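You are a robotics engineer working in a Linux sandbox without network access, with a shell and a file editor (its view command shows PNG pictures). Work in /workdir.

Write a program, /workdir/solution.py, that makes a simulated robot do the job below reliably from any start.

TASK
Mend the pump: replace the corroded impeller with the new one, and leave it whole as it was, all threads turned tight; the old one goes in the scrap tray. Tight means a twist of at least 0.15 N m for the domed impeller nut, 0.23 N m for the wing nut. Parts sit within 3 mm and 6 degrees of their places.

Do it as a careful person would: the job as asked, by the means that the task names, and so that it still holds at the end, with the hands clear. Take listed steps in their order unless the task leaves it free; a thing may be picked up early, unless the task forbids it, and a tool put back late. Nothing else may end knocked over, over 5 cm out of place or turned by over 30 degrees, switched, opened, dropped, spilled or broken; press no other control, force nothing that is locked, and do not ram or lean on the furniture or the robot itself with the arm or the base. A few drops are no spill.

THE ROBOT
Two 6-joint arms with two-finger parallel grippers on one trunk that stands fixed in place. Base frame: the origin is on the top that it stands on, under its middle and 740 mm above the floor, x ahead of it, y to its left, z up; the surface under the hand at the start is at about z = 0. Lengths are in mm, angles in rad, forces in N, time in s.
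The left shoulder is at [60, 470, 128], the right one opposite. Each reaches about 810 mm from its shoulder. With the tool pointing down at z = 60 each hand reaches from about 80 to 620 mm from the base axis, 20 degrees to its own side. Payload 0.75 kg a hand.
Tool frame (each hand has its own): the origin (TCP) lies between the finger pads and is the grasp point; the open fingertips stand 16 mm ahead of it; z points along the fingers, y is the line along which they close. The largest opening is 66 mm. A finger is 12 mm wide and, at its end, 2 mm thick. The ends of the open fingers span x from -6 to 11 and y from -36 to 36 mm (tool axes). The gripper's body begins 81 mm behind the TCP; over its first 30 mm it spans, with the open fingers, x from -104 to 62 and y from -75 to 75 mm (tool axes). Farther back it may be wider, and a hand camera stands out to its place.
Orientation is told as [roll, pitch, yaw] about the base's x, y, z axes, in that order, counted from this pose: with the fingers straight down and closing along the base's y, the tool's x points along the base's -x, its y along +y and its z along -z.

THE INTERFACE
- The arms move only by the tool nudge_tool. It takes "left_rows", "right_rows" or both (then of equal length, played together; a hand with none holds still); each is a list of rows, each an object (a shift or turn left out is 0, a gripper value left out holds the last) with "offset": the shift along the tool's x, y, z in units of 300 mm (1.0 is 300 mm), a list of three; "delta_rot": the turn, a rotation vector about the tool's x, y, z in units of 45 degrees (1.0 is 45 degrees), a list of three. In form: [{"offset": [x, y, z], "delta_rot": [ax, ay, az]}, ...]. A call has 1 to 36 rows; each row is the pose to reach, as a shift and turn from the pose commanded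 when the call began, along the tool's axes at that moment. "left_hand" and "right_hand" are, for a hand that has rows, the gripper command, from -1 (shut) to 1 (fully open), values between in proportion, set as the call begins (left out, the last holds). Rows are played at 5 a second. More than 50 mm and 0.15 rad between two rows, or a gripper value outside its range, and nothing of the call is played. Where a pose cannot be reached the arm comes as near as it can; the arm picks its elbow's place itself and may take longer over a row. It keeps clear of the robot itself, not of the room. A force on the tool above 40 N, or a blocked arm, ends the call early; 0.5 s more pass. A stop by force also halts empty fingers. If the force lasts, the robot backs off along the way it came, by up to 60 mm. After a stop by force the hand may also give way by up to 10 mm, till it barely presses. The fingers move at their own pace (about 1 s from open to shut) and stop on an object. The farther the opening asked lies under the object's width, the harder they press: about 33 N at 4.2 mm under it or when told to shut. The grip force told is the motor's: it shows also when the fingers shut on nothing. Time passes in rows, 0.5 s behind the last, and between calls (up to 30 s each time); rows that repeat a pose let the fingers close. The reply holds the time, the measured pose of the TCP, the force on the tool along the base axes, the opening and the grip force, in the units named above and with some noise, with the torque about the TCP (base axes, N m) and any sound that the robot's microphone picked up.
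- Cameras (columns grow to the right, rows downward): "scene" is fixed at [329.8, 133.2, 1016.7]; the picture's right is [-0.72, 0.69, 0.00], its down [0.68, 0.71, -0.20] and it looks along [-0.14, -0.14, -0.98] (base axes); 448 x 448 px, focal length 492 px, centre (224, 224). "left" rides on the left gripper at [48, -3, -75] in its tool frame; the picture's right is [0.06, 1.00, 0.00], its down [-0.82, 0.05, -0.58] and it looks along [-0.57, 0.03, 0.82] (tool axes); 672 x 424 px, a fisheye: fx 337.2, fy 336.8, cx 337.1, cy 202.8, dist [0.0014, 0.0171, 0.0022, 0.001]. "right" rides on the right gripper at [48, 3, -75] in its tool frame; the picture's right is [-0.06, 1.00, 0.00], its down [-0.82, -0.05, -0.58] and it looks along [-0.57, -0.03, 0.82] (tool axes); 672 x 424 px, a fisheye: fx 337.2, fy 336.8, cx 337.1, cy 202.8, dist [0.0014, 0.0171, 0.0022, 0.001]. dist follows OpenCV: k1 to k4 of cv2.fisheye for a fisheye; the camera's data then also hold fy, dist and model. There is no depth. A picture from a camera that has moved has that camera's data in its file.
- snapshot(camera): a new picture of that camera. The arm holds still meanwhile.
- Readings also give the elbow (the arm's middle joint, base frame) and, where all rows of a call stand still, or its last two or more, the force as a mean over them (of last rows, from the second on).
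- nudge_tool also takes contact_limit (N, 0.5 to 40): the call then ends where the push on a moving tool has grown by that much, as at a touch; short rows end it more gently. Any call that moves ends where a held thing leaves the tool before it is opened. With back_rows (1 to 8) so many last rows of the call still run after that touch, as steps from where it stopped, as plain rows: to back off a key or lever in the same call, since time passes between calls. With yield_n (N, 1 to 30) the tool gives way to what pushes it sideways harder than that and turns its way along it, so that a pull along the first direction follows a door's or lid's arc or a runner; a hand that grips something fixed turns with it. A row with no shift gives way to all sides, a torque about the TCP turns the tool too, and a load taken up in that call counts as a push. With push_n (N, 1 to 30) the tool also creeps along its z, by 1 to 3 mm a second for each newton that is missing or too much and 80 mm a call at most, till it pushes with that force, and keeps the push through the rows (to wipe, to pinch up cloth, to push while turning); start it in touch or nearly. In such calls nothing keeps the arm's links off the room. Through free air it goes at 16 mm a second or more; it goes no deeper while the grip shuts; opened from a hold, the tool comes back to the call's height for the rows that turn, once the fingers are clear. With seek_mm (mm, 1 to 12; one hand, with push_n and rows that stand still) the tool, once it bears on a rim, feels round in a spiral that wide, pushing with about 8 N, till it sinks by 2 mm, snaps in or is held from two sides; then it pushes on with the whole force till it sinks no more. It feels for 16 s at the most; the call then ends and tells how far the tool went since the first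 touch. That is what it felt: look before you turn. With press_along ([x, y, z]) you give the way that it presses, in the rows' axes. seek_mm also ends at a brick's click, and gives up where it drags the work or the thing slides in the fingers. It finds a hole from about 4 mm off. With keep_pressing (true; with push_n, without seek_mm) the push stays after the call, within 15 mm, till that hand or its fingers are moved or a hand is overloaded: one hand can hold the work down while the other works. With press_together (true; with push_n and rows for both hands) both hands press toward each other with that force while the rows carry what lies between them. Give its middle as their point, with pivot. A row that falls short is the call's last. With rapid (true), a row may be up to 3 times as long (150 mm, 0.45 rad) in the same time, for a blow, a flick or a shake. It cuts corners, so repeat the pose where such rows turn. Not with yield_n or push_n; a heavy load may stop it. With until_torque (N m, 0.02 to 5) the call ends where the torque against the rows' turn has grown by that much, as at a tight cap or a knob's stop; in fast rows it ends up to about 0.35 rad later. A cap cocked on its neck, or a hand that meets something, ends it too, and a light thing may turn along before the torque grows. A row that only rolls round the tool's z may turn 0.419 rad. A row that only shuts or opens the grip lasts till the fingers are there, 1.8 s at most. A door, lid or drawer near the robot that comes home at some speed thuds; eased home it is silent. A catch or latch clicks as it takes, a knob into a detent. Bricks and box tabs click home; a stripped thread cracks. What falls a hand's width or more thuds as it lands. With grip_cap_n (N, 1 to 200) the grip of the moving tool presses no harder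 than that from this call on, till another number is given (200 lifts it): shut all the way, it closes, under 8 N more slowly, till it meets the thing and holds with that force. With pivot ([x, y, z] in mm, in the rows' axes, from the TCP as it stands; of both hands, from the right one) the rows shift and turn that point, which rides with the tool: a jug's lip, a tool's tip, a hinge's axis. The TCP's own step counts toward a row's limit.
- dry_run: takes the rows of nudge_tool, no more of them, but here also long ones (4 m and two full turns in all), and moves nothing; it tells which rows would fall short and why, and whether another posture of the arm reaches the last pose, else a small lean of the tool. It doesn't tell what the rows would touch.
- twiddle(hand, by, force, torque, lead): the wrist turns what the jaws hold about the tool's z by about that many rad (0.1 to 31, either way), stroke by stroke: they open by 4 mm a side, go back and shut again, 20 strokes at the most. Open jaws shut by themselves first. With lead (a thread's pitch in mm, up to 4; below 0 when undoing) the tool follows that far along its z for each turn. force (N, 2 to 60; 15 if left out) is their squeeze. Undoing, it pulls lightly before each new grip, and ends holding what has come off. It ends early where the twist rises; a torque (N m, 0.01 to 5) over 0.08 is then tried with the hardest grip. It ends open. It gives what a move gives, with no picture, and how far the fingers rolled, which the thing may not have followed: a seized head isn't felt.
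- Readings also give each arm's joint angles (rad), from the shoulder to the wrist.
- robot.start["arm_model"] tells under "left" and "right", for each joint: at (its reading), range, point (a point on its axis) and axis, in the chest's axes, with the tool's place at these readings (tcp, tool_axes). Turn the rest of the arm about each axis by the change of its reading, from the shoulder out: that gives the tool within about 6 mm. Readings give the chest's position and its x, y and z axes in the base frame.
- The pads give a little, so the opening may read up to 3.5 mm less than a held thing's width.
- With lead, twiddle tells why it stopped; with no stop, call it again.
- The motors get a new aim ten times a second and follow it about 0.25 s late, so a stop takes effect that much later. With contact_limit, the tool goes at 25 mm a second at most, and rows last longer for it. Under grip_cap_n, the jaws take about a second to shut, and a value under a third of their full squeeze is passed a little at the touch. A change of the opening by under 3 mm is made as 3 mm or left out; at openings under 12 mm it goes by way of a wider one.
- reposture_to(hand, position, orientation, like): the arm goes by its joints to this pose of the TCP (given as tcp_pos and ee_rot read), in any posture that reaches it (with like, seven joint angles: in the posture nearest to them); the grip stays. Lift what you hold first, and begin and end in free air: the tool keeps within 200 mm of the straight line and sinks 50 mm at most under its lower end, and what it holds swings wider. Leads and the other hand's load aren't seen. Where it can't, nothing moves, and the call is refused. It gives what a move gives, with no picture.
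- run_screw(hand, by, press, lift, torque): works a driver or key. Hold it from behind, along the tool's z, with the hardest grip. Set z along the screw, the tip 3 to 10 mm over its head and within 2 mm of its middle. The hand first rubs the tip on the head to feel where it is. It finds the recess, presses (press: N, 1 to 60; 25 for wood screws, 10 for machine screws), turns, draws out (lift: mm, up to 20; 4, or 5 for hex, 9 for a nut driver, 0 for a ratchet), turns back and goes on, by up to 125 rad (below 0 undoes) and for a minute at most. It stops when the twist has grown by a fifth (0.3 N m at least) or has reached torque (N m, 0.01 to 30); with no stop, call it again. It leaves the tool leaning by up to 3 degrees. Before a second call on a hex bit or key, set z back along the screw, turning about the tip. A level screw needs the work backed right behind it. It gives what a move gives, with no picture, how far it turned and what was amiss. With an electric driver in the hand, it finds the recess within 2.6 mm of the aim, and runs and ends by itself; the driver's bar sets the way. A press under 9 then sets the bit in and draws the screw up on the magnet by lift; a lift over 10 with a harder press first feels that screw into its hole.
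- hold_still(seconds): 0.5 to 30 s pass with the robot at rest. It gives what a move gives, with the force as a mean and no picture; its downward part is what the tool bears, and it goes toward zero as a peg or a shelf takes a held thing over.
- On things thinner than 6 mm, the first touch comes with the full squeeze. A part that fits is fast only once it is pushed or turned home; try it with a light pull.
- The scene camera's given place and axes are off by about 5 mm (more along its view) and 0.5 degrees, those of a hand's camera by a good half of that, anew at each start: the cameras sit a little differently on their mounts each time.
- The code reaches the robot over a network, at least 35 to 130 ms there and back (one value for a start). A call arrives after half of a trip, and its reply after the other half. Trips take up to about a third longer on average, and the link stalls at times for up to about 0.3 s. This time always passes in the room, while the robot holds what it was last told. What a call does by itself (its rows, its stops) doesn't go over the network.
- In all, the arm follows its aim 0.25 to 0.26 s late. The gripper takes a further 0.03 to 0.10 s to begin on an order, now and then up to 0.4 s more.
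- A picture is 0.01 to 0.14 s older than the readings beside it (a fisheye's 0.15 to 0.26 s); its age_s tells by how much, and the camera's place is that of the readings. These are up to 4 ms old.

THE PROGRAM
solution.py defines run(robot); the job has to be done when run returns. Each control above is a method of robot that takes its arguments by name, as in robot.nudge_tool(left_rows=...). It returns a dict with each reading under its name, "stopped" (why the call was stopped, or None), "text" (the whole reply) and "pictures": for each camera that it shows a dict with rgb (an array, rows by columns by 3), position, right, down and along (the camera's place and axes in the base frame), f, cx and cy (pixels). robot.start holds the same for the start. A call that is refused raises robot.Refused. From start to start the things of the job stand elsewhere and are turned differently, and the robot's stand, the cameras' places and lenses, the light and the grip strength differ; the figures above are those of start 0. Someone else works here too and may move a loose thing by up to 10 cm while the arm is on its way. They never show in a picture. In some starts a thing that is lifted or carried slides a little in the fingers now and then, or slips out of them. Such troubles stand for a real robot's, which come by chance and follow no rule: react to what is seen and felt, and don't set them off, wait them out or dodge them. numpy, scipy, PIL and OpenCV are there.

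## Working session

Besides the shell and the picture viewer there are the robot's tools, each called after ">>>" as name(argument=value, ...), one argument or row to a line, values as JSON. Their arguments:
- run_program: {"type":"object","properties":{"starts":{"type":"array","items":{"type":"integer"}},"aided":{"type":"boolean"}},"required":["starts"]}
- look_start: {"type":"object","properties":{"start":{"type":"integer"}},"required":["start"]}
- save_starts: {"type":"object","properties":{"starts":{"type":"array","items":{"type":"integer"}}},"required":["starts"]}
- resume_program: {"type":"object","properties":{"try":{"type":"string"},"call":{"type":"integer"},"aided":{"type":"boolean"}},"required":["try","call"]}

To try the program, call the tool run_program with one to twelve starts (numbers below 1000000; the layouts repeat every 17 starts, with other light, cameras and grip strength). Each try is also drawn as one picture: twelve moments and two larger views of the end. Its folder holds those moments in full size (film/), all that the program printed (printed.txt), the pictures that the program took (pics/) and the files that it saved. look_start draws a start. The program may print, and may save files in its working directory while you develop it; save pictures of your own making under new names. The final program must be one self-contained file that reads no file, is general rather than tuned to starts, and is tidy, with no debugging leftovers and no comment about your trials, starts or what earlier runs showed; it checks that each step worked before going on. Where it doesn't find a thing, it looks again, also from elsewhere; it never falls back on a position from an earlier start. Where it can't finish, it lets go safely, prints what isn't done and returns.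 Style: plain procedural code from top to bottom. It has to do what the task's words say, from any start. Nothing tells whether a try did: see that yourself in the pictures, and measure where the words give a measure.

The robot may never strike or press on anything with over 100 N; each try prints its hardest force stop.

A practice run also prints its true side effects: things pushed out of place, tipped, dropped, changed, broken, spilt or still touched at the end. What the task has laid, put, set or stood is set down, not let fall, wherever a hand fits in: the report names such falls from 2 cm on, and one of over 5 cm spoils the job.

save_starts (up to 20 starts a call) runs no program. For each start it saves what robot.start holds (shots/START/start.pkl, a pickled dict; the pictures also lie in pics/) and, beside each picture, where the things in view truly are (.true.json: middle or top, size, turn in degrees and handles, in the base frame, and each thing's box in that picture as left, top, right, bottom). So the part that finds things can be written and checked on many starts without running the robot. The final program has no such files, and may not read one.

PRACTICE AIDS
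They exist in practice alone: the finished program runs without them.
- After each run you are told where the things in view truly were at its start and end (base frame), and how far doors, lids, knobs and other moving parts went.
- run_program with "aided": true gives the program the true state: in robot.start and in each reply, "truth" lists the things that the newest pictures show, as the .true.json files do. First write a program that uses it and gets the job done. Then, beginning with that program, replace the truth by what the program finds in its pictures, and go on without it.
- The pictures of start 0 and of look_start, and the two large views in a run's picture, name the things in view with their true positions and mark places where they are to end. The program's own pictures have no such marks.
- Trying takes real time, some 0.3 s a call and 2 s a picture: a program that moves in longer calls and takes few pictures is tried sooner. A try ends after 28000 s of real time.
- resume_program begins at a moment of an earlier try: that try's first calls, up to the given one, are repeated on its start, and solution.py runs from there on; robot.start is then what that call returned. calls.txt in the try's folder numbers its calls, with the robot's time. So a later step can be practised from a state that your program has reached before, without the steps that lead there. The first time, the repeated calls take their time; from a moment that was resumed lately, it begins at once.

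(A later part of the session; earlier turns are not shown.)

```bash
cd /workdir/dev; sed -n 380,760p main.py
```

```text
def distances(T, opening, points, between=0.0):
    """How far the nearer points are from the hand at the pose T."""
    x0, x1, y0, y1, z0, z1 = hand_boxes(opening, between).T[..., None]
    x, y, z = apply(inv(T), points[norm(points[:, :2] - T[:2, 3], axis=1) < 220]).T
    return np.sqrt((x - np.clip(x, x0, x1)) ** 2 + (abs(y) - np.clip(abs(y), y0, y1)) ** 2 + (z - np.clip(z, z0, z1)) ** 2).min(0)


def clearance(T, opening, points, between=0.0):
    """The room round the hand at the pose T, with the bench counted in, which the fingertips may all but touch."""
    x0, x1, _, y1, _, z1 = np.vstack([hand_boxes(opening, 0)[3:], [-1.3, 8.5, 0, opening / 2, 0, 16.3]]).T
    lowest = T[2, 3] + np.minimum(x0 * T[2, 0], x1 * T[2, 0]) - y1 * abs(T[2, 1]) + z1 * T[2, 2]
    return min(distances(T, opening, points, between).min(initial=30), lowest[:-1].min(), 30 * (lowest[-1] > 0.5))


def tall_clutter():
    """The cells of clutter that may belong to something tall."""
    tall = S.clutter[S.clutter[:, 2] > 90, :2]
    return S.clutter[cKDTree(tall).query(S.clutter[:, :2])[0] < 60] if len(tall) else S.clutter[:0]


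def level(part=None):
    """The height at which the TCP passes over the pump with this part."""
    return (168 if S.casing.mounted else 160) + PAD + (part.pinch if part else 5)


def upward_wrist(T):
    """Whether the fingers point down, more or less, and close about level."""
    return T[2, 2] < -0.37 and abs(T[2, 1]) < 0.4


def unease(hand, T, opening, points, walls):
    """How badly a pose suits a hand that comes down and in along its fingers; infinite where it cannot be taken."""
    if not upward_wrist(T):
        return np.inf
    out = backed(T, 50)
    high = at_height(out, max(level(), out[2, 3])) if T[2, 2] < -0.9 else raised(out, 35)
    reach, bend = np.array([posture(hand, pose) for pose in (T, high)]).T
    wound = abs(wrap(heading(T) - bearing(hand, T[:3, 3])))
    if reach.max() > 0.975 or wound > 2.75 or bend.max() > 2.12 or bend.min() < 0.3:
        return np.inf
    room = min(clearance(pose, opening, points, opening - 26) for pose in (T, backed(T, 12), backed(T, 25), out, raised(out, 45)))
    crowding = np.count_nonzero(distances(T, opening, walls * [1, 1, 0] + [0, 0, T[2, 3] + 95]) < 15)
    strain = 20 * max(reach.max() - 0.88, 0) + 3 * max(0.7 - bend.min(), 0) + 0.1 * wound + 4 * (1 + T[2, 2]) + 5 * abs(T[2, 1])
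    return np.inf if room < 2 else 0.003 * (30 - room) ** 2 + 12 / room + 0.05 * crowding + strain


def home(hand):
    return downward(shoulder(hand) * [1, 0.85, 0] + [250, 0, 320])


def within_reach(hand, T):
    start = home(hand)
    q = solve_arm(hand, start, S.arms[hand].at)
    return q is not None and route(hand, T, 60, start, q) is not None


def clear_way(hand, path, points):
    """Whether the hand and its load keep clear of the points along a path."""
    part, tree = load(hand), cKDTree(points)
    poses = [true_pose(hand, q, S.x)[0] for q in path]
    return all(clearance(T, 66, points) > 5 and (not part or tree.query(apply(T @ part.held, part.bulk))[0].min() > 10) for T in poses)


def way_to(hand, goal):
    """A path up, across and down to the goal, no higher than it takes to keep clear of everything; None if there is none."""
    start = tool(hand)
    miss = gap(start, goal)
    if (norm(miss[:2]) < 20 or norm(miss[:3]) < 45) and norm(miss[3:]) < 0.2:
        path = route(hand, goal, 15)
        return path and path + path[-1:] * (len(path) > 1)
    points, top = obstacles() if S.main else S.robot_bulk, level(load(hand))
    low = [(z, 0) for z in (top - 105, top - 70) if max(start[2, 3], goal[2, 3]) < z + 25]
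    for z, outward in low + [(top, 0), (top, 40), (top + 35, 0), (top + 35, 80), (top + 70, 0)]:
        up, over = (at_height(T, max(T[2, 3], z)) for T in (start, goal))
        half = frame((up[:3, 3] + over[:3, 3]) / 2 + [outward, 0, 0], up[:3, :3])
        path, at = [S.arms[hand].q], start
        for stop in [up] + [half] * bool(outward) + [over, goal]:
            leg = route(hand, stop, 35, at, path[-1])
            if leg is None or stop is not up and stop is not goal and not clear_way(hand, leg[:-1], points):
                break
            path, at = path + (leg + leg[-1:]) * bool(norm(gap(at, stop)) > 1e-6), stop
        else:
            return path[1:]
    return None


def travel(hand, goal, opening=None):
    """Go to the goal by a clear way; the other hand makes way first."""
    other = HANDS[1 - HANDS.index(hand)]
    if S.main and norm(tool(other)[:3, 3] - home(other)[:3, 3]) > 40 and norm(goal[:3, 3] - home(hand)[:3, 3]) > 1:
        travel(other, home(other))
    path = way_to(hand, goal)
    if not path:
        raise Mishap(f'the {hand} hand finds no clear way to {goal[:3, 3].round()}')
    play(hand, path + path[-1:], opening=None if load(hand) else opening)


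def free_spot(part, hands):
    """A piece of bare bench near the pump and away from the edges, in reach of these hands, with room for the part and the gripper."""
    points = obstacles(part)
    for first in (S.casing, S.dome):
        if first is part:
            break
        if first.mounted:
            points = np.vstack([points, bulk((*free_spot(first, hands)[:2], first.room - 20, 30))])
    ground = ConvexHull(np.vstack([S.robot_bulk[S.robot_bulk[:, 2] < 1], apply(pump_pose(), MOTOR_BULK), apply(S.tray.T, S.tray.bulk)])[:, :2])
    cells = grid(-100, 450, -450, 451).reshape(-1, 3)
    overhang = (cells[:, :2] @ ground.equations[:, :2].T + ground.equations[:, 2]).max(1) + 0.6 * part.room
    spare = cKDTree(points[:, :2]).query(cells[:, :2])[0] - part.room
    head_room = cKDTree(np.vstack([points[points[:, 2] > 80], tall_clutter()])[:, :2]).query(cells[:, :2])[0]
    reach = np.array([norm(cells[:, :2] - shoulder(hand)[:2], axis=1) for hand in hands])
    cost = (norm(cells - pump_pose()[:3, 3], axis=1) / 100 + np.maximum(20 - spare, 0) / 20 + np.maximum(130 - head_room, 0) / 25
            + np.maximum(reach.max(0) - 450, 0) / 30 + np.maximum(220 - reach.min(0), 0) / 30
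            + np.maximum(overhang, 0) / 60 + np.maximum(60 - cells[:, 0], 0) / 30)
    cost[(spare < 0) | (head_room < 60) | (reach.max(0) > 525) | (overhang > 100)] = np.inf
    if not np.isfinite(cost).any():
        raise Failed(f'there is no room to set the {part.name} down')
    return cells[cost.argmin()]


# ---------------------------------------------------------------- looking for things

def look_round(hand, p, z, back=0.0):
    """Pictures four ways round from above the point p, as far as the hand can get there."""
    yaws = bearing(hand, np.array(p)) + np.array([-0.75, -0.25, 0.25, 0.75]) * PI
    if wrap(heading(tool(hand)) - bearing(hand, tool(hand)[:3, 3])) > 0:
        yaws = yaws[::-1]
    for yaw in yaws:
        T = downward([*p[:2], z], yaw) @ frame([back, 0, 0])
        if way_to(hand, T):
            travel(hand, T, 66)
            yield look(hand)


def views(p):
    """Pictures of the bench round the point p from ever more places."""
    hands = sorted(HANDS, key=lambda hand: norm(shoulder(hand)[:2] - p[:2]))
    yield from look_round(hands[0], p, 225, 30)
    for hand in hands:
        yield from look_round(hand, shoulder(hand) * [1, 0.5, 0] + [90, 0, 0], 320)
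    yield snapshot('scene')


def inspect(part):
    """Look at a part from close by, to see exactly how it lies."""
    points, walls, p = obstacles(part), tall_clutter(), middle(part)
    screen = moved_solids(pump_pose(), pump_shape().solids) if norm(p[:2] - pump_pose()[:2, 3]) > 12 else []
    options = []
    for away, tilt in ((58, 0), (58, 0.5), (58, -0.5), (110, 0), (110, 0.5), (110, -0.5), (170, 0)):
        for hand in HANDS:
            for yaw in np.arange(12) * PI / 6:
                T = backed(downward(p, yaw) @ frame(R=rot([0, tilt, 0])), away)
                cost = unease(hand, T, part.opening, points, walls) + posture(hand, T)[0] + away / 25 + S.dice.random()
                cost += abs(tilt) + 0.3 * abs(wrap(yaw - heading(tool(hand))))
                if np.isfinite(cost):
                    options.append((cost + 20 * hidden(apply(part.T, part.bulk), (T @ S.arms[hand].mount)[:3, 3], screen).mean(), hand, T))
    for _, hand, T in sorted(options, key=lambda option: option[0])[:12]:
        if within_reach(hand, T) and way_to(hand, T):
            travel(hand, T, part.opening)
            return see_loose(look(hand), part, wide=True)
    return False


def back_on_pump(pic, part):
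    """Whether a part that was let go has come to rest on its stud or shaft."""
    heights = (0, 7.7) if part.threaded else (0,)
    turns = np.arange(0, part.period, 0.25) if part.threaded else (0,)
    fit = fit_near(pic, part.shape, [swung(seat(part, z), a) for z in heights for a in turns], 8, [1, 1, 3, 0.02, 0.02, 0.1])
    off = apply(inv(seat(part)) @ fit.pose, [0, 0, 0])
    if fit.score < part.faint + 0.03 or norm(off[:2]) > 2.5 or off[2] > heights[-1] + 6:
        return False
    part.mounted, part.left = True, max(off[2], 0) * 2 * PI / PITCH * part.threaded
    part.turn = (heading(fit.pose) - heading(seat(part))) * part.threaded
    return True


def hunt(thing):
    """Find a thing that is not where it was thought to be."""
    thing.lost, ruled_out = True, []
    p = pump_pose()[:3, 3] if thing.T is None else middle(thing)
    near_seat = thing.seat is not None and norm(seat(thing)[:2, 3] - p[:2]) < 15
    for count, pic in enumerate(views(p)):
        if pic.hand and near_seat and see_pump(pic) and back_on_pump(pic, thing):
            break
        if find(thing, [pic], ruled_out, p, 200 if count < 4 else np.inf):
            ruled_out.append(middle(thing))
            if thing is S.tray or inspect(thing):
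                break
    else:
        raise Failed(f'the {thing.name} is nowhere to be seen')
    thing.lost = False


def survey():
    """Calibrate the cameras, find the pump, the tray and the new impeller, and map the bench."""
    S.robot_bulk = robot_bulk()
    calibrated = {hand: calibrate_mount(picture(S.now['pictures'][hand], hand)) for hand in HANDS}
    for hand in HANDS:
        travel(hand, home(hand))
    pics = [snapshot('scene')]
    for place in ([90, 0, 0], [190, 0, 0]):
        for hand in HANDS:
            for pic in look_round(hand, shoulder(hand) * [1, 0.5, 0] + place, 320):
                calibrated[hand] = calibrated[hand] or calibrate_mount(pic)
                place_camera(pic)
                pics.append(pic)
            travel(hand, home(hand))
        learn_wood(pics)
        if all(calibrated.values()) and find_pump(pics[1:]):
            break
    else:
        raise Failed('the pump was not found')
    S.main = min(HANDS, key=lambda hand: norm(shoulder(hand) - pump_pose()[:3, 3]))
    for thing in (S.tray, S.new):
        thing.lost = not find(thing, pics)
    map_bench(pics)
    if S.tray.lost:
        hunt(S.tray)
    if S.new.lost or not inspect(S.new):
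        hunt(S.new)


# ---------------------------------------------------------------- picking and placing

def over_seat(part, T):
    return norm(T[:2, 3] - seat(part)[:2, 3]) < 5


def underside(part, T):
    return apply(T, part.bulk if part is S.casing else part.shape.edges[:, :3])[:, 2].min()


def surroundings(part, T):
    """What the hand has to keep clear of when the part is at T."""
    points = obstacles(part, pump=not over_seat(part, T))
    return points[points[:, 2] > underside(part, T) + 2]


def askew(part, held):
    """Whether a part sits in the fingers so that it cannot be fitted: too steeply, or a nut off the wrist's axis."""
    if part.threaded:
        return held[2, 2] > -np.cos(0.08) or abs(held[0, 3]) > 2.9 or held[2, 3] > PAD + part.pinch + 4
    return held[2, 2] > -np.cos(0.45)


def spread_for(part, width):
    return min(66, max(part.opening, width + 14))


def targets(part, held, spot):
    """Poses for a part that sits so in the fingers, each with its cost. With no spot, they are on its seat.
    On a spot, upright is best, then a lean from which it rocks upright, then any other way that it can lie."""
    yaws = np.arange(12) * PI / 6
    if spot is None:
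        return [] if askew(part, held) else [(0, swung(seat(part), yaw)) for yaw in (yaws if part.threaded else [0])]
    out = []
    for rest in part.rests:
        for tip in {0.0} | {side * tip for tip in (part.tips if rest is part.rests[0] else part.tips[:2]) for side in (-1, 1)}:
            T = rest @ frame(R=rot(tip * held[1, :3]))
            T[:3, 3] -= [*apply(T, part.shape.middle)[:2], underside(part, T)]
            if upward_wrist(T @ inv(held)):
                out += [(25 * (1 - rest[2, 2]) + 8 * abs(tip), upright(spot, yaw) @ T) for yaw in yaws]
    return sorted(out, key=lambda target: target[0])


def best_target(part, hand, held, width, spot, turned_from, limit=np.inf):
    """Of the part's targets, the one that suits the hand best, with its cost; None if none costs less than the limit."""
    points, walls, best = surroundings(part, seat(part) if spot is None else frame(spot)), tall_clutter(), None
    for cost, T in targets(part, held, spot):
        pose = T @ inv(held)
        if cost < limit:
            cost += unease(hand, pose, spread_for(part, width), points, walls) + 0.1 * abs(wrap(heading(pose) - turned_from))
            if cost < limit and within_reach(hand, pose) and within_reach(hand, backed(pose, 55)):
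                limit, best = cost, T
    return best, limit


def rough_holds(part, T):
    """Holds that take a nut by its middle however it lies, only to get it into the open."""
    out = []
    for yaw in np.arange(24) * PI / 12:
        P = apply(upright([0, 0, 0], -yaw) @ T, part.shape.edges[:, :3])
        centre = upright([0, 0, 0], yaw) @ frame([P[:, 0].mean(), (P[:, 1].min() + P[:, 1].max()) / 2, P[:, 2].min()])
        out += [SimpleNamespace(T=inv(T) @ centre @ grasp(7.5, 3, 0, tilt), width=np.ptp(P[:, 1]), leeway=30, cost=10 + S.dice.random())
                for tilt in np.arange(-5, 7) * 0.15]
    return out


def plan(part, hand, spot, rough=False):
    """The hold that best suits the part both where it is and at its target, with its cost; None if there is none."""
    source, walls = where(part), tall_clutter()
    if abs(underside(part, source)) < 4:
        source = raised(source, -underside(part, source))
    points = surroundings(part, source)
    ways = [(unease(hand, source @ hold.T, spread_for(part, hold.width), points, walls) + hold.cost, hold)
            for hold in (rough_holds(part, source) if rough else part.holds) if spot is not None or not askew(part, inv(hold.T))]
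    best, least = None, np.inf
    for cost, hold in sorted(ways, key=lambda way: way[0]):
        pose = source @ hold.T
        if cost < least:
            target, more = best_target(part, hand, inv(hold.T), hold.width, spot, heading(pose), least - cost)
            if target is not None and within_reach(hand, pose) and within_reach(hand, backed(pose, 55)):
                best, least = hold, cost + more
    return best, least


def target_now(part, spot):
    """The best target for the part as it is now held."""
    return best_target(part, part.hand, part.held, S.now[part.hand + '_width'], spot, heading(tool(part.hand)))[0]


def shut_on(hand, width, under=2.5, over=2.5):
    found = relax(hand, 5, opening=0)[hand + '_width']
    if not max(width - under, 6) < found < width + over:
        raise Mishap(f'the fingers closed to {found} mm instead of {width}')


def take_over(part, hand, T):
    """Note that the hand now carries the part, which stands at T."""
    part.hand, part.held, part.mounted, part.lost = hand, inv(tool(hand)) @ T, False, False
    weigh_anew(hand, part)
    look(hand)


def weigh_anew(hand, part):
    """A load changes how far the arm droops and sags."""
    change = 0.008 if part is S.casing else 0.003
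    S.arms[hand].doubt[1:5, 0, 0] += change ** 2
    own = 14 * HANDS.index(hand) + 6
    S.P[own:own + 2, own:own + 2] += (change / 4) ** 2 * np.eye(2)


def take(part, hand, hold):
    """Pick a part up or pull it off the pump."""
    for away in (34 if part.mounted else 50, 16):
        T = where(part)
        travel(hand, backed(T @ hold.T, away), spread_for(part, hold.width))
        pic = look(hand)
        if part.mounted:
            see_pump(pic)
        elif not see_loose(pic, part, wide=part.threaded and away > 16):
            part.lost = True
            raise Mishap(f'the {part.name} is not where it was')
        if norm(gap(T, where(part))[3:]) > 0.5:
            raise Mishap(f'the {part.name} lies otherwise than it seemed')
    T = where(part)
    move(hand, T @ hold.T, 6)
    trim(hand, T @ hold.T, 1.0)
    part.lost = not part.mounted
    shut_on(hand, hold.width, hold.leeway)
    take_over(part, hand, T)
    start = tool(hand)
    if over_seat(part, T):
        move(hand, raised(start, 50 if part is S.casing else 36), 4, free=False)
    else:
        move(hand, raised(backed(start, 40), 5), 12)
    if tool(hand)[2, 3] < start[2, 3] + (38 if part is S.casing else 20):
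        raise Mishap('it does not come away')


def press(hand, step):
    """Lower the hand in short steps, so that it never presses hard, until it goes no farther."""
    start = tool(hand)
    for _ in range(12):
        z = tool(hand)[2, 3]
        move(hand, at_height(start, z - step), 2.5, free=False)
        if tool(hand)[2, 3] > z - 0.3 * step:
            return


def release(part):
    """Let go of a part that stands on something, and draw back."""
    hand = part.hand
    relax(hand, 2)
    part.T, part.hand = settled(where(part), part), None
    relax(hand, 4, opening=spread_for(part, S.now[hand + '_width']))
    weigh_anew(hand, part)
    move(hand, backed(tool(hand), 32), 10)
```

```bash
cd /workdir/dev; sed -n 760,1100p main.py; cat build.sh lg.sh
```

```text
def hover(part, T, above):
    travel(part.hand, raised(T, above) @ inv(part.held))
    return look(part.hand)


def set_down(part, T):
    """Stand the held part at T, by touch, and see that it stands there."""
    hand = part.hand
    hover(part, T, 14)
    move(hand, raised(T, 4) @ inv(part.held), 6)
    press(hand, 4.5)
    if abs(where(part)[2, 3] - T[2, 3]) > 6:
        raise Mishap('it does not come to stand')
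    release(part)
    if not see_loose(look(hand), part, wide=T[2, 2] < 0.995):
        hunt(part)


def put_aside(part, hands):
    """Set the held part down on a free piece of bench that these hands can reach."""
    T = target_now(part, free_spot(part, hands))
    if T is None:
        raise Failed(f'the {part.name} cannot be set down')
    bare, taken = shows(hover(part, T, 60), 'bare', bulk((*T[:2, 3], part.room - 12, 0)))
    if bare < 0.7 and len(taken) > 8:
        S.clutter = np.vstack([S.clutter, taken + [0, 0, 40]])
        raise Mishap('its place on the bench is taken')
    set_down(part, T)


def fetch(part, spot, hands=HANDS):
    """Get the part into one of these hands so that it can be brought to the spot or, with none, to its seat,
    by way of the bench if need be; gives its pose there."""
    for _ in range(6):
        if part.hand:
            target = target_now(part, spot) if part.hand in hands else None
            if target is not None:
                return target
            put_aside(part, {part.hand, S.main})
        if part.lost:
            hunt(part)
        if part.mounted and part.threaded:
            unscrew(part)
            continue
        ways = [(hand, *plan(part, hand, spot)) for hand in hands]
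        for rough in (False, True)[:1 + part.threaded]:
            if not any(hold for _, hold, _ in ways):
                ways = [(hand, *plan(part, hand, free_spot(part, {hand, S.main}), rough)) for hand in HANDS]
        hand, hold, _ = min(ways, key=lambda way: way[2] + (way[0] != S.main))
        if hold is None:
            raise Failed(f'no hand can get at the {part.name}')
        hold.cost += 2
        take(part, hand, hold)
        hold.cost -= 2
    raise Failed(f'the {part.name} cannot be brought to its place')


def line_up(part, goal, z):
    """Bring the held part over its seat, its foot at the height z; goal(z) gives the tool's pose by what is known so far."""
    hand, seen = part.hand, False
    if part is S.casing:
        aside = (shoulder(hand) - pump_pose()[:3, 3]) * [1, 1, 0]
        travel(hand, frame(100 * aside / norm(aside)) @ goal(z + 18))
        seen = see_pump(look(hand))
    for above in (12, 3):
        travel(hand, goal(z + above))
        seen = see_pump(look(hand)) or seen
        if askew(part, part.held):
            raise Mishap(f'the {part.name} has slid in the fingers')
    if not seen:
        raise Mishap('the pump cannot be made out')
    move(hand, goal(z), 4)
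    trim(hand, goal(z), 2.5, part.held[:3, 3])


# ---------------------------------------------------------------- threads

def nut_pose(part, yaw, ahead=0.0):
    return downward(apply(where(part), [0, 0, part.pinch + PAD]), yaw) @ frame([-ahead, 0, 0])


def see_wings(pic, part, turns):
    """Find which way a wing nut on its stud is turned, of about these turns from how it was thought to be."""
    fit = fit_near(pic, part.shape, [swung(where(part), a) for a in turns], 12, [1.5, 1.5, 2, 0.015, 0.015, 0.1])
    if fit.score < 0.35:
        raise Mishap('its wings cannot be made out')
    part.turn = heading(fit.pose) - heading(seat(part))
    return heading(fit.pose)


def sweep(part, wings=None):
    """The lower yaw of a half turn over a nut that the wrist can make, as near along its wings as may be."""
    hand, points = S.main, obstacles(pump=False)
    ways = [(yaw, 0) for yaw in np.arange(24) * PI / 12] if wings is None else [
        (wings + k * PI + off, off) for k in (0, 1) for off in np.arange(-4, 5) * 0.06]
    options = []
    for low, off in ways:
        wound = abs(wrap(S.arms[hand].q[5] - spin(hand) * (low + PI / 2 - heading(tool(hand)))))
        room = min(clearance(downward(apply(seat(part), [0, 0, 19]), low + a), part.opening, points) for a in np.linspace(0, PI, 7))
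        options.append((100 * (wound + PI / 2 > 2.95) + 0.01 * (30 - room) ** 2 + 3 * abs(off) + 0.3 * wound, low))
    return min(options)[1]


def regrip(part, low, angle, ahead=0.0):
    """Open, roll to this angle of the sweep, centre the hand on the nut if it has strayed, and shut."""
    hand = S.main
    roll(hand, wrap(heading(tool(hand)) - low - PI / 2) + PI / 2 - angle, wait=3, opening=part.opening)
    goal = nut_pose(part, low + angle, ahead)
    if norm(apply(tool(hand), [0, 0, PAD]) - apply(goal, [0, 0, PAD])) > 1.5:
        trim(hand, goal, 1.0)
    shut_on(hand, part.width, over=8)


def lag(part, low):
    """How far a wing nut's wings have strayed from the ends of the sweep."""
    return 0.0 if part is S.dome else np.clip(wrap(heading(where(part)) - low, PI), -0.1, 0.1)


def stroke(part, angle, step=0.39, **options):
    """Turn the gripped nut along its thread; gives the twist felt at the end."""
    before = heading(tool(S.main))
    reply = roll(S.main, angle, PITCH, step, **options)
    if reply[S.main + '_width'] < 10:
        raise Mishap('the fingers slid off the nut')
    part.left -= angle
    part.turn += heading(tool(S.main)) - before
    return reply[S.main + '_torque'][2] * np.sign(angle)


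def comes_away(hand):
    """Pull lightly: whether the gripped nut follows."""
    start = tool(hand)
    move(hand, raised(start, 3), 3, free=False)
    if tool(hand)[2, 3] > start[2, 3] + 1.6:
        return True
    relax(hand)
    return False


def unscrew(part):
    """Take a nut off its thread; it ends in the hand."""
    hand, winged = S.main, part is not S.dome
    travel(hand, raised(nut_pose(part, bearing(hand, seat(part)[:3, 3]) + 0.6), 45), part.opening)
    pic = look(hand)
    see_pump(pic)
    low = sweep(part, see_wings(pic, part, np.arange(0, PI, 0.18)) if winged else None)
    travel(hand, raised(nut_pose(part, low), 28))
    if not see_pump(look(hand)):
        raise Mishap('the pump cannot be made out')
    move(hand, nut_pose(part, low), 7)
    trim(hand, nut_pose(part, low), 1.0)
    if winged:
        shut_on(hand, part.width)
        stroke(part, -1.2, 0.12)
        angle = wrap(see_wings(look(hand), part, np.arange(-5, 2) * 0.14) - low - 1, PI) + 1
        regrip(part, low, np.clip(angle, 0, 1.5))
        stroke(part, np.clip(angle, 0, 1.5) - PI)
        part.left -= 1.2 - angle
    else:
        for tries in range(10):
            regrip(part, low, 0, 2.5)
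            if stroke(part, -0.5, 0.15, about=2.5) < 0.14 and tries:
                break
            part.left -= 0.3
    while part.left < THREAD + 8 * PI:
        regrip(part, low, 0)
        stroke(part, lag(part, low) - PI)
        if part.left > THREAD - 1 and comes_away(hand):
            move(hand, raised(tool(hand), 10), 3, free=False)
            return take_over(part, hand, tool(hand) @ inv(grasp(part.pinch, 0, heading(tool(hand)) - heading(where(part)))))
    raise Failed(f'the {part.name} does not come off')


def run_down(part, low, step, rise):
    """Turn a nut in, in these steps near its seat, until the twist has risen by so much; gives the twist of the free thread."""
    idle, angle = [], 0.0
    while part.left > -3 * PI:
        if angle < 0.05:
            regrip(part, low, PI)
            angle = PI + lag(part, low)
        turn = min(angle, max(part.left - 0.5, step))
        twist_felt = stroke(part, turn, until_torque=0.35) if turn > step else stroke(part, turn, step)
        angle -= turn
        if len(idle) > 2 and twist_felt > np.median(idle) + rise:
            if part.left > 2 * PI:
                raise Mishap('it binds before its seat')
            return np.median(idle)
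        if turn > step:
            idle.append(twist_felt)
    raise Mishap('it does not come to bear')


def tighten_dome(part, low, idle):
    """The round nut slips in the fingers, so it gets their full twist in short strokes, each from a new grip."""
    firm = 0
    for tries in range(10):
        regrip(part, low, 1.0, 2.5)
        firm += stroke(part, 0.5, 0.15, about=2.5) > idle + 0.18
        if firm >= 3 and tries >= 3:
            break
    if not firm:
        print('The domed nut slips in the fingers and may not be tight enough.')


# ---------------------------------------------------------------- the job

def lay_aside(part):
    if part.lost:
        hunt(part)
    if part.mounted or part.hand or not in_the_open(part, part.T):
        fetch(part, free_spot(part, [S.main]), [S.main])
        put_aside(part, [S.main])


def scrap(part):
    """Set the part down in the tray, and see that the tray's floor lies all round it."""
    floor = lambda: np.array([*S.tray.T[:2, 3], 4])
    if S.tray.lost:
        hunt(S.tray)
    T = fetch(part, floor())
    hand = part.hand
    if shows(hover(part, T, 110), 'red', bulk((*floor()[:2], 45, 0)))[0] < 0.6:
        hunt(S.tray)
        T = fetch(part, floor())
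    set_down(part, T)
    if shows(look(hand), 'red', arc(middle(part), 35, 4, 40)[:, :3])[0] < 0.6:
        hunt(S.tray)
        if (np.abs(apply(inv(S.tray.T), middle(part))[:2]) > [55, 45]).any():
            raise Mishap('it has missed the tray')


def push_on(part):
    """Slide the impeller over its key, or the casing over its studs, down to the seat."""
    fetch(part, None)
    hand = part.hand
    for x, y, turn in ((0, 0, 0), (0, 0, 0), (0.7, 0, 0.06), (-0.7, 0, -0.06), (0, 0.7, -0.12), (0, -0.7, 0.12)):
        offset = upright([x, y, 0], turn if part is S.new else 0.1 * turn)
        goal = lambda z: at_height(seat(part), z) @ offset @ inv(part.held)
        line_up(part, goal, STUD_TOP + 4)
        if part is S.new:
            move(hand, goal(129), 4)
            trim(hand, goal(129), 2.5, part.held[:3, 3])
        press(hand, 7)
        look(hand)
        if where(part)[2, 3] < part.seat[2] + 2.5:
            break
        move(hand, at_height(tool(hand), goal(STUD_TOP + 10)[2, 3]), 4, free=False)
    else:
        put_aside(part, {hand, S.main})
        part.lost = True
        raise Mishap('it does not go down to its seat')
    release(part)
    if not back_on_pump(look(hand), part):
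        part.lost = True
        raise Mishap('it does not sit on its seat')


def screw_on(part):
    """Start a nut on its thread, run it down and tighten it."""
    hand = S.main
    fetch(part, None, [hand])
    low = sweep(part)
    for x, y in ((0, 0), (0, 0), (0.8, 0), (-0.8, 0), (0, 0.8), (0, -0.8)):
        goal = lambda z: downward([*seat(part)[:2, 3], z], low + PI) @ frame([x, y, 0] - part.held[:3, 3])
        line_up(part, goal, STUD_TOP + 3)
        press(hand, 5)
        if where(part)[2, 3] < STUD_TOP - 1.5:
            roll(hand, PI, PITCH, 0.2)
            relax(hand)
            if not comes_away(hand):
                break
        move(hand, raised(tool(hand), 14), 4, free=False)
    else:
        put_aside(part, [hand])
        part.lost = True
        raise Mishap('it does not catch the thread')
    part.turn = heading(where(part)) - heading(seat(part))
    part.hand, part.mounted, part.left = None, True, THREAD - PI
    if part is S.dome:
        tighten_dome(part, low, run_down(part, low, 0.4, 0.12))
    else:
        run_down(part, low, 0.12, 0.36)
    part.left = 0.0
    relax(hand, 4, opening=part.opening)
    move(hand, raised(tool(hand), 32), 10)
    if not back_on_pump(look(hand), part):
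        raise Mishap('it does not sit on its seat')
    part.left = 0.0


def back_off():
    """After a mishap: open the empty hands and rise clear."""
    for hand in HANDS:
        if tool(hand)[2, 3] < level(load(hand)) - 5:
            if not load(hand):
                relax(hand, 4, opening=max(41, S.now[hand + '_width'] + 12))
            move(hand, raised(tool(hand), min(50, level(load(hand)) - tool(hand)[2, 3])), 6, free=False)


def persist(step, *arguments):
    """Do a step, over again after each mishap."""
    for tries in range(8):
        try:
            if tries:
                back_off()
            return step(*arguments)
        except Mishap as mishap:
            print(f'Mishap: {mishap}.')
    raise Failed('it went wrong too often')


def clear_away():
    """Set down whatever is still held and take both hands out of the way."""
    for hand in HANDS:
        if load(hand):
            put_aside(load(hand), [hand])
    back_off()
    for hand in HANDS:
        travel(hand, home(hand))


def run(robot):
    wake(robot)
    list_things()
    steps = [('find the pump, the new impeller and the scrap tray', survey)]
    steps += [(f'take the {part.name} off', lay_aside, part) for part in (*S.wings, S.casing, S.dome)]
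    steps += [('put the corroded impeller in the scrap tray', scrap, S.old), ('fit the new impeller', push_on, S.new),
              ('screw the domed nut on', screw_on, S.dome), ('put the casing back', push_on, S.casing)]
    steps += [('screw a wing nut on', screw_on, nut) for nut in S.wings] + [('take the hands clear', clear_away)]
    try:
        while steps:
            persist(*steps[0][1:])
            steps.pop(0)
        print('The pump is mended.')
    except (Failed, robot.Refused) as trouble:
        print(f'Stopped: {trouble}. Not done: ' + '; '.join(step[0] for step in steps[:-1]) + '.')
        try:
            persist(clear_away)
        except (Failed, robot.Refused):
            print('The hands could not be taken clear.')
#!/bin/sh
# build.sh [dbg [experiment]]
cd /workdir
cat dev/core.py dev/main.py > dev/prog.py
if [ -n "$1" ]; then cat dev/prog.py dev/dbg.py $2 > solution.py; else cp dev/prog.py solution.py; fi
#!/bin/sh
# lg.sh run from to [grep -v pattern]
awk -v a=$2 -v b=$3 '$1>=a && $1<=b' /workdir/runs/$1/log.txt | sed -E "s/\{'stopped.*\} \|/|/; s/  +/ /g" | grep -v "stops so far\|TRUTH \(pump\|twenty\|scrap\)\|free_spot\|${4:-zzzz}" | cut -c1-${W:-170}
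```

```bash
cd /workdir/dev; cat dbg.py; cat x21.py; cat s9.py; cat o2.py
```

```text
# ---------------------------------------------------------------- debugging (never in the final program)
import pickle, time, traceback
np.set_printoptions(precision=1, suppress=True, linewidth=190)
RESUME = None
D = SimpleNamespace(n=0, truth={}, step=-1, depth=0, pics=0, verbose=0, last=None)
_print = print
_log = open('log.txt', 'a', buffering=1)
def log(*a): _print(f"{D.n:4d} {S.now['t']:6.1f} " + '  ' * D.depth, *a, file=_log)
def print(*a): log('PRINT', *a); _print(f'[{D.n}]', *a)
def pose_text(T): return f'{T[:3, 3]} yaw {np.degrees(heading(T)):.1f} lean {np.degrees(np.arccos(min(abs(T[2, 2]), 1))):.1f}'
def text_of(a):
    if isinstance(a, SimpleNamespace): return getattr(a, 'name', None) or (f'pic{getattr(a, "n", "")}' if hasattr(a, 'rgb') else 'ns')
    if isinstance(a, np.ndarray): return pose_text(a) if a.shape == (4, 4) else str(a)
    if isinstance(a, (list, tuple, set)): return '[' + ', '.join(map(text_of, a)) + ']' if len(a) < 4 else f'[{len(a)}]'
    if isinstance(a, float): return f'{a:.2f}'
    if isinstance(a, dict): return ''
    return getattr(a, '__name__', None) or str(a)
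def show(h):
    r = S.now
    return f"{h[0]} {pose_text(tool(h))} q6 {S.arms[h].q[5]:.2f} F {r[h+'_wrist_force']} T {r[h+'_torque']} w {r[h+'_width']} g {r[h+'_gripper_force']}"
def note_truth(reply):
    for t in reply.get('truth', []):
        if 'centre' not in t: continue
        v = (*t['centre'], t['yaw'], t.get('tilt'))
        known = D.truth.setdefault(t['name'], [])
        if v not in known[-3:]:
            known.append(v); log('      TRUTH', t['name'], v)
class Counted:
    def __init__(self, robot): self.robot, self.start, self.Refused = robot, robot.start, robot.Refused
    def __getattr__(self, name):
        def f(**a):
            r = getattr(self.robot, name)(**a); D.n += 1
            pickle.dump((D.n, name, a, {k: v for k, v in r.items() if k not in ('pictures', 'text')}), open('replies.pkl', 'ab'))
            note_truth(r)
            more = [l for l in r['text'].split('\n') if not l.startswith(('t:', 'left', 'right', 'chest', 'stops so far'))] if name != 'snapshot' else []
            if r.get('stopped') or more: log('      !!', r.get('stopped'), more)
            return r
        return f
_wake, _list_things, _persist, _snapshot, _search, _run = wake, list_things, persist, snapshot, search, run
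def wake(robot):
    if RESUME: robot.start['pictures'] = pickle.load(open('/workdir/dev/startpics.pkl', 'rb'))
    _wake(Counted(robot)); note_truth(robot.start)
def list_things():
    _list_things()
    if RESUME:
        f = open(f'/workdir/runs/{RESUME[0]}/states.pkl', 'rb')
        while True:
            n, step, st = pickle.load(f)
            if n == RESUME[1]: break
        fresh = [vars(t) for t in S.things]
        st.setdefault('dice', S.dice); vars(S).update(st); D.n, D.skip = n, RESUME[2] if len(RESUME) > 2 else step
        for t, f in zip(S.things, fresh):
            vars(t).update({k: v for k, v in f.items() if k not in ('T', 'hand', 'held', 'lost', 'left', 'mounted', 'turn') or k not in vars(t)})
def persist(step, *a):
    D.step += 1
    if RESUME and D.step < D.skip: return
    if RESUME and D.step == D.skip and 'prepare' in globals(): prepare()
    if D.step >= globals().get('LAST', 99): raise SystemExit
    pickle.dump((D.n, D.step, {k: v for k, v in vars(S).items() if k not in ('robot', 'now')}), open('states.pkl', 'ab'))
    log(f'======== step {D.step}', step.__name__, *map(text_of, a), f'cpu {time.process_time():.0f}')
    return _persist(step, *a)
def snapshot(camera):
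    pic = _snapshot(camera); pic.n = D.n
    pickle.dump({k: v for k, v in vars(pic).items() if k not in ('tones', 'grain', 'rgb', 'tints')} | dict(x=S.x.copy(), t=S.now['t']), open('pics.pkl', 'ab'))
    return pic
def search(pic, guesses, thing, reach, spread, tries=4):
    fit = _search(pic, guesses, thing, reach, spread, tries); D.last = fit
    name = next((k for k, v in globals().items() if v is thing), 'pump')
    log(f'  fit {name} pic{getattr(pic, "n", "")} score {fit.score:.2f} n {fit.count} {pose_text(pic.pose @ fit.T)} off {untwist(inv(guesses[0]) @ fit.T, thing.middle) * [1, 1, 1, 57, 57, 57] if len(guesses) == 1 else ""}')
    if fit.count: pickle.dump((getattr(pic, 'n', 0), name, fit.T, fit.edges, fit.score), open('fits.pkl', 'ab'))
    return fit
def traced(name, enter=True, after=None):
    inner = globals()[name]
    def outer(*a, **k):
        if enter: log('>', name, *map(text_of, a)); D.depth += 1
        try: r = inner(*a, **k)
        finally: D.depth -= enter
        if after: log('<' if enter else '-', name, *([] if enter else map(text_of, a)), '=>', text_of(r), after(*a))
        return r
    outer.__name__ = name
    globals()[name] = outer
for _n in ('hunt', 'inspect', 'take', 'set_down', 'put_aside', 'unscrew', 'run_down', 'tighten_dome', 'back_off', 'release', 'hover'): traced(_n)
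for _n in ('plan', 'free_spot', 'target_now', 'sweep', 'back_on_pump', 'see_loose', 'find', 'keyed_side'): traced(_n, False, lambda *a: '')
for _n in ('travel', 'press', 'comes_away'): traced(_n, False, lambda h, *a: '| ' + show(h))
traced('trim', False, lambda h, goal, w, p=(0, 0, 15): f'| miss {gap(tool(h) @ frame(p), goal @ frame(p)) * [1, 1, 1, 57, 57, 57]}')
traced('shut_on', False, lambda h, *a: show(h))
traced('stroke', False, lambda p, *a: f'left {p.left / PI:.2f}pi ' + show(S.main))
traced('line_up', True, lambda p, *a: pose_text(inv(seat(p)) @ where(p)))
def run(robot):
    try: _run(robot)
    except SystemExit: pass
    except Exception:
        log(traceback.format_exc()); _print(traceback.format_exc()[-600:])
    pickle.dump((D.n, 99, {k: v for k, v in vars(S).items() if k not in ('robot', 'now')}), open('states.pkl', 'ab'))
    _print(f"end t {S.now['t']} calls {D.n} cpu {time.process_time():.0f}")
def drop_test(parts, seed, near=(0.0, 0.75)):
    rng = np.random.default_rng(seed)
    def ready(part): fetch(part, None, [S.main] if part.threaded else HANDS)
    for k, part in enumerate(parts):
        log(f'======== drop {k} {part.name}')
        pickle.dump((D.n, 50 + k, {k: v for k, v in vars(S).items() if k not in ('robot', 'now')}), open('states.pkl', 'ab'))
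        try:
            _persist(ready, part)
            hand = part.hand; s = rng.uniform(*near)
            home_spot = free_spot(part, [S.main])
            p = (1 - s) * home_spot + s * seat(part)[:3, 3]; p[2] = level(part) if s > 0.3 else rng.uniform(90, level(part))
            try: travel(hand, frame(p, tool(hand)[:3, :3]))
            except Mishap as m: print('slip on the way', m)
            if part.hand:
                part.T, part.hand, part.lost = where(part), None, True
                nudge(hand, [as_row(inv(tool(hand)) @ frame(rng.normal(0, 6, 3) * [1, 1, 0]) @ tool(hand) @ frame(R=rot([0, rng.normal(0, .06), 0])))] + [{}] * 2, 66)
            log('DROPPED at', part.T[:3, 3]); t0 = S.now['t']
            _persist(ready, part)
            print(f'drop {k} {part.name}: recovered in {S.now["t"] - t0:.0f} s', [v for n, v in D.truth.items() if part.name.split()[0] in n][0][-1])
            _persist(put_aside, part, [S.main])
        except Failed as f:
            print(f'drop {k} {part.name}: FAILED {f}')
            pickle.dump((D.n, 80 + k, {k: v for k, v in vars(S).items() if k not in ('robot', 'now')}), open('states.pkl', 'ab'))
            try: _persist(clear_away)
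            except Failed: raise SystemExit
    raise SystemExit
RESUME = ('026_start0', 291, 5)
def prepare(): drop_test([S.dome, S.wings[0], S.dome, S.wings[1]] * 2, 2, (0.1, 1.0))
from o2 import *
def load_state(run, n):
    state(run, n); old = dict(vars(S)); list_things(); fresh = [vars(t) for t in S.things]; vars(S).update(old)
    for t, f in zip(S.things, fresh): vars(t).update({k: v for k, v in f.items() if k not in ('T', 'hand', 'held', 'lost', 'left', 'mounted', 'turn')})
if __name__ == '__main__':
    pics = pictures('026_start0'); load_state('026_start0', 291); ims = []
    S.old.lost = True; t0 = time.time()
    print(find(S.old, [ready(pics[288])]), middle(S.old), time.time() - t0)
    ims.append(crop(pics[288], inv(pics[288].pose) @ S.old.T, IMPELLER, 40, 400, (0, 0, 10), 2))
    for _ in range(3):
        t0 = time.time(); T = S.old.T; fit = fit_loose(ready(pics[291]), S.old, lying_at(S.old, middle(S.old), 0.18), 40, 4, True)
        print(fit.score, fit.count, apply(fit.pose, [0, 0, 10]), np.degrees(lean(fit.pose)), time.time() - t0)
        ims.append(crop(pics[291], fit.T, IMPELLER, 40, 400, (0, 0, 10), 2))
    sheet(ims, 4); S.old.T = settled(fit.pose, S.old); S.old.lost = False
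    t0 = time.time(); w = plan(S.old, [T for rest in S.old.rests for T in turned_any_way([*S.tray.T[:2, 3], 4], rest)], HANDS)
    print(w and (w[0], S.old.T @ w[1].T), time.time() - t0)
"""Offline helpers on the whole program."""
import sys, pickle, glob, time
sys.path.insert(0, '/workdir/dev')
import prog
from prog import *
np.set_printoptions(precision=2, suppress=True, linewidth=170)
def unpickle(f):
    f, out = open(f, 'rb'), []
    while True:
        try: out.append(pickle.load(f))
        except (EOFError, pickle.UnpicklingError): return out
def rundir(run): return sorted(glob.glob(f'/workdir/runs/{run}'))[0]
def pictures(run):
    out = []
    for r in unpickle(rundir(run) + '/pics.pkl'):
        p = SimpleNamespace(**r); p.rgb = cv2.imdecode(r['jpg'], 1); p.grain = p.tints = None
        p.tones = cv2.GaussianBlur(16 * np.sqrt(p.rgb.astype(np.float32) + 4), (0, 0), 0.7)
        p.name = f'{run}:{len(out)}'; out.append(p)
    return out
def old_survey(k):
    run = f'023_start{k}' if k < 12 else f'024_start{k}'
    st = unpickle(rundir(run) + '/states.pkl')[-1][1]; vars(S).update(st); S.dice = np.random.default_rng(0)
    for o in (0, 14): S.P[o + 3, o + 3] = S.P[o + 4, o + 4] = 0.05 ** 2; S.P[o + 5, o + 5] = 0.06 ** 2
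    truth = {t['name']: t for n, name, a, r in unpickle(rundir(run) + '/replies.pkl') for t in r.get('truth', [])}
    return pictures(run), truth
def crop(pic, T, thing=None, half=22, size=300, mid=(0, 0, 0), gain=1, text=''):
    c = apply(T, mid); uv = project(pic, c)[0]; k = size / (2 * half * pic.f[0] / norm(c))
    A = np.array([[k, 0, size / 2 - k * uv[0]], [0, k, size / 2 - k * uv[1]]])
    im = cv2.warpAffine(np.ascontiguousarray(np.clip(pic.rgb[:, :, ::-1] * float(gain), 0, 255).astype(np.uint8)), A, (size, size), flags=cv2.INTER_CUBIC)
    if thing is not None:
        M = in_view(pic, T, thing)
        if len(M):
            for u, v in project(pic, apply(T, M[:, :3])) @ A[:, :2].T + A[:, 2]: cv2.circle(im, (int(round(u)), int(round(v))), 0, (0, 255, 0), -1)
    cv2.putText(im, pic.name + ' ' + text, (2, 12), 0, .4, (255, 255, 255)); return im
def sheet(ims, cols, name='/tmp/m.png'):
    ims = list(ims) + [np.zeros_like(ims[0])] * (-len(ims) % cols)
    cv2.imwrite(name, np.vstack([np.hstack(ims[i:i + cols]) for i in range(0, len(ims), cols)]))
def draw_map(marks=(), text=''):
    im = np.full((350, 420, 3), 255, np.uint8); px = lambda p: (int(210 - p[1] * .4), int(230 - p[0] * .4))
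    for p in obstacles(): cv2.circle(im, px(p), 1, (int(200 - min(p[2], 200)), 160, int(min(p[2], 255))), -1)
    for p, r in marks: cv2.circle(im, px(p), int(r * .4), (255, 0, 0), 1)
    cv2.putText(im, text, (2, 12), 0, .5, (0, 0, 0)); return im
def pictures(run):
    out = {}
    files = sorted((f for f in glob.glob(rundir(run) + '/pics/*.png') if '/000_' not in f), key=lambda f: int(f.split('/')[-1].split('_')[0]))
    records = unpickle(rundir(run) + '/pics.pkl'); files = files[-len(records):]
    for r in records:
        p = SimpleNamespace(**r); p.grain = p.tints = None
        p.file = None if 'jpg' in r else files[len(out)]
        p.name = f'{run}:{getattr(p, "n", len(out))}'; out[getattr(p, 'n', len(out))] = p
        if 'jpg' in r: p.rgb = cv2.imdecode(r['jpg'], 1); ready(p)
    return out if p.file else list(out.values())
def ready(p):
    if p.file: p.rgb = np.ascontiguousarray(cv2.imread(p.file)[:, :, ::-1])
    p.tones = cv2.GaussianBlur(16 * np.sqrt(p.rgb.astype(np.float32) + 4), (0, 0), 0.7)
    return p
def state(run, n):
    """The state at the start of the step that holds call n."""
    st = [s for s in unpickle(rundir(run) + '/states.pkl') if s[0] <= n][-1]; vars(S).update(st[2]); return st[:2]
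```

```bash
cd /workdir/dev; grep -n "==== step\|PRINT" ../runs/034_start24/log.txt | cut -c1-200; W=200 ./lg.sh 034_start24 535 560
```

```text
9:   0    0.0  ======== step 0 survey cpu 0
95:  23   71.8  ======== step 1 lay_aside wing nut cpu 18
203: 101  216.1  ======== step 2 lay_aside wing nut cpu 21
319: 176  370.1  ======== step 3 lay_aside casing cpu 25
354: 196  407.5  ======== step 4 lay_aside domed nut cpu 29
438: 265  536.1  ======== step 5 scrap corroded impeller cpu 31
475: 288  573.3  ======== step 6 push_on new impeller cpu 35
532: 326  622.3  ======== step 7 screw_on domed nut cpu 39
651: 438  816.5  ======== step 8 push_on casing cpu 42
704: 469  857.9  ======== step 9 screw_on wing nut cpu 44
826: 547  996.2  ======== step 10 screw_on wing nut cpu 48
833: 547  996.2  PRINT Stopped: there is no room to set the casing down. Not done: screw a wing nut on.
834: 547  996.2  ======== step 11 clear_away cpu 50
 535 984.5 - shut_on left 15.70 => None l [166.2 9.7 146.1] yaw 29.1 lean 0.4 q6 1.74 F [0.3, 0.8, 0.3] T [-0.1, -0.11, -0.01] w 15.7 g 33.0
 536 984.5 TRUTH wing nut (160.0, 12.0, 138.0, 24.0, 0)
 536 985.5 - stroke wing nut 0.12 0.12 => 0.15 left -0.07pi l [166.1 9.7 146. ] yaw 22.7 lean 0.4 q6 1.63 F [-0.2, 0.7, 0.5] T [-0.06, -0.07, 0.15] w 15.7 g 32.8
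 537 985.5 TRUTH wing nut (40.0, 109.0, 11.0, -56.0, 0)
 537 985.5 TRUTH wing nut (160.0, 12.0, 138.0, 21.0, 0)
 537 986.4 - stroke wing nut 0.12 0.12 => 0.19 left -0.11pi l [166.3 9.7 146. ] yaw 16.0 lean 0.4 q6 1.51 F [0.0, -0.9, -0.2] T [0.0, 0.03, 0.19] w 15.8 g 32.9
 538 986.4 TRUTH wing nut (160.0, 12.0, 138.0, 20.0, 0)
 538 987.3 - stroke wing nut 0.12 0.12 => 0.21 left -0.15pi l [166.3 9.7 146.1] yaw 9.2 lean 0.3 q6 1.40 F [-0.8, -0.6, 0.1] T [-0.02, 0.01, 0.21] w 15.8 g 33.4
 539 988.3 - stroke wing nut 0.12 0.12 => 0.15 left -0.18pi l [166.4 9.8 146.1] yaw 2.2 lean 0.3 q6 1.27 F [0.9, -0.4, -0.9] T [-0.01, -0.03, 0.15] w 15.8 g 32.8
 540 989.2 - stroke wing nut 0.12 0.12 => 0.19 left -0.22pi l [166.3 9.8 146.1] yaw -4.9 lean 0.4 q6 1.15 F [0.4, 1.4, 1.6] T [0.01, 0.0, 0.19] w 15.8 g 33.0
 541 989.2 TRUTH wing nut (160.0, 12.0, 138.0, 18.0, 0)
 541 990.2 - stroke wing nut 0.12 0.12 => 0.26 left -0.26pi l [165.9 9.9 146.1] yaw -11.7 lean 0.4 q6 1.03 F [-0.8, 0.2, 1.0] T [-0.02, 0.0, 0.26] w 15.7 g 32.9
 542 990.2 TRUTH wing nut (40.0, 109.0, 11.0, -56.0, 0)
 542 990.2 TRUTH wing nut (160.0, 12.0, 138.0, 13.0, 0)
 542 991.2 - stroke wing nut 0.12 0.12 => 0.35 left -0.30pi l [165.9 10. 146.1] yaw -18.2 lean 0.5 q6 0.92 F [-0.3, 0.8, 0.0] T [-0.02, -0.08, 0.35] w 15.7 g 32.1
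 543 991.2 TRUTH wing nut (160.0, 12.0, 138.0, 7.0, 0)
 543 992.2 - stroke wing nut 0.12 0.12 => 0.37 left -0.34pi l [166. 9.9 146.1] yaw -24.9 lean 0.4 q6 0.80 F [-0.2, 0.5, -0.4] T [-0.01, -0.01, 0.37] w 15.7 g 33.5
 544 992.2 TRUTH wing nut (160.0, 12.0, 138.0, 3.0, 0)
 544 993.1 - stroke wing nut 0.12 0.12 => 0.51 left -0.38pi l [166.3 9.6 146. ] yaw -31.8 lean 0.3 q6 0.68 F [0.1, -2.7, -0.7] T [0.21, -0.11, 0.51] w 16.4 g 33.0
 545 993.1 TRUTH wing nut (40.0, 109.0, 11.0, -56.0, 0)
 547 996.2 fit WING_NUT pic547 score 0.67 n 199 [165. 10.2 128.6] yaw 2.9 lean 0.1 off 
 547 996.2 - back_on_pump pic547 wing nut => True 
 547 996.2 ======== step 10 screw_on wing nut cpu 48
 547 996.2 - plan wing nut left None => [None, inf] 
 547 996.2 - plan wing nut left [220. 200. 0.] False => [ns, 7.33] 
 547 996.2 PRINT Stopped: there is no room to set the casing down. Not done: screw a wing nut on.
 547 996.2 ======== step 11 clear_away cpu 50
 547 996.2 > back_off
 550 1004.3 - travel left [310. 399.5 320. ] yaw -0.0 lean 0.0 => None | l [308.7 400.9 320.1] yaw -0.2 lean 1.2 q6 0.15 F [-0.8, 0.9, -1.6] T [0.0, -0.03, 0.02] w 54.4 g 0.1
 551 1005.2 - travel right [ 310. -399.5 320. ] yaw -0.0 lean 0.0 => None | r [ 310.3 -400. 319.5] yaw 0.1 lean 0.1 q6 0.32 F [1.8, 0.4, 1.5] T [0.0, -0.03, 0.05] w 41.9 g 0.2
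```

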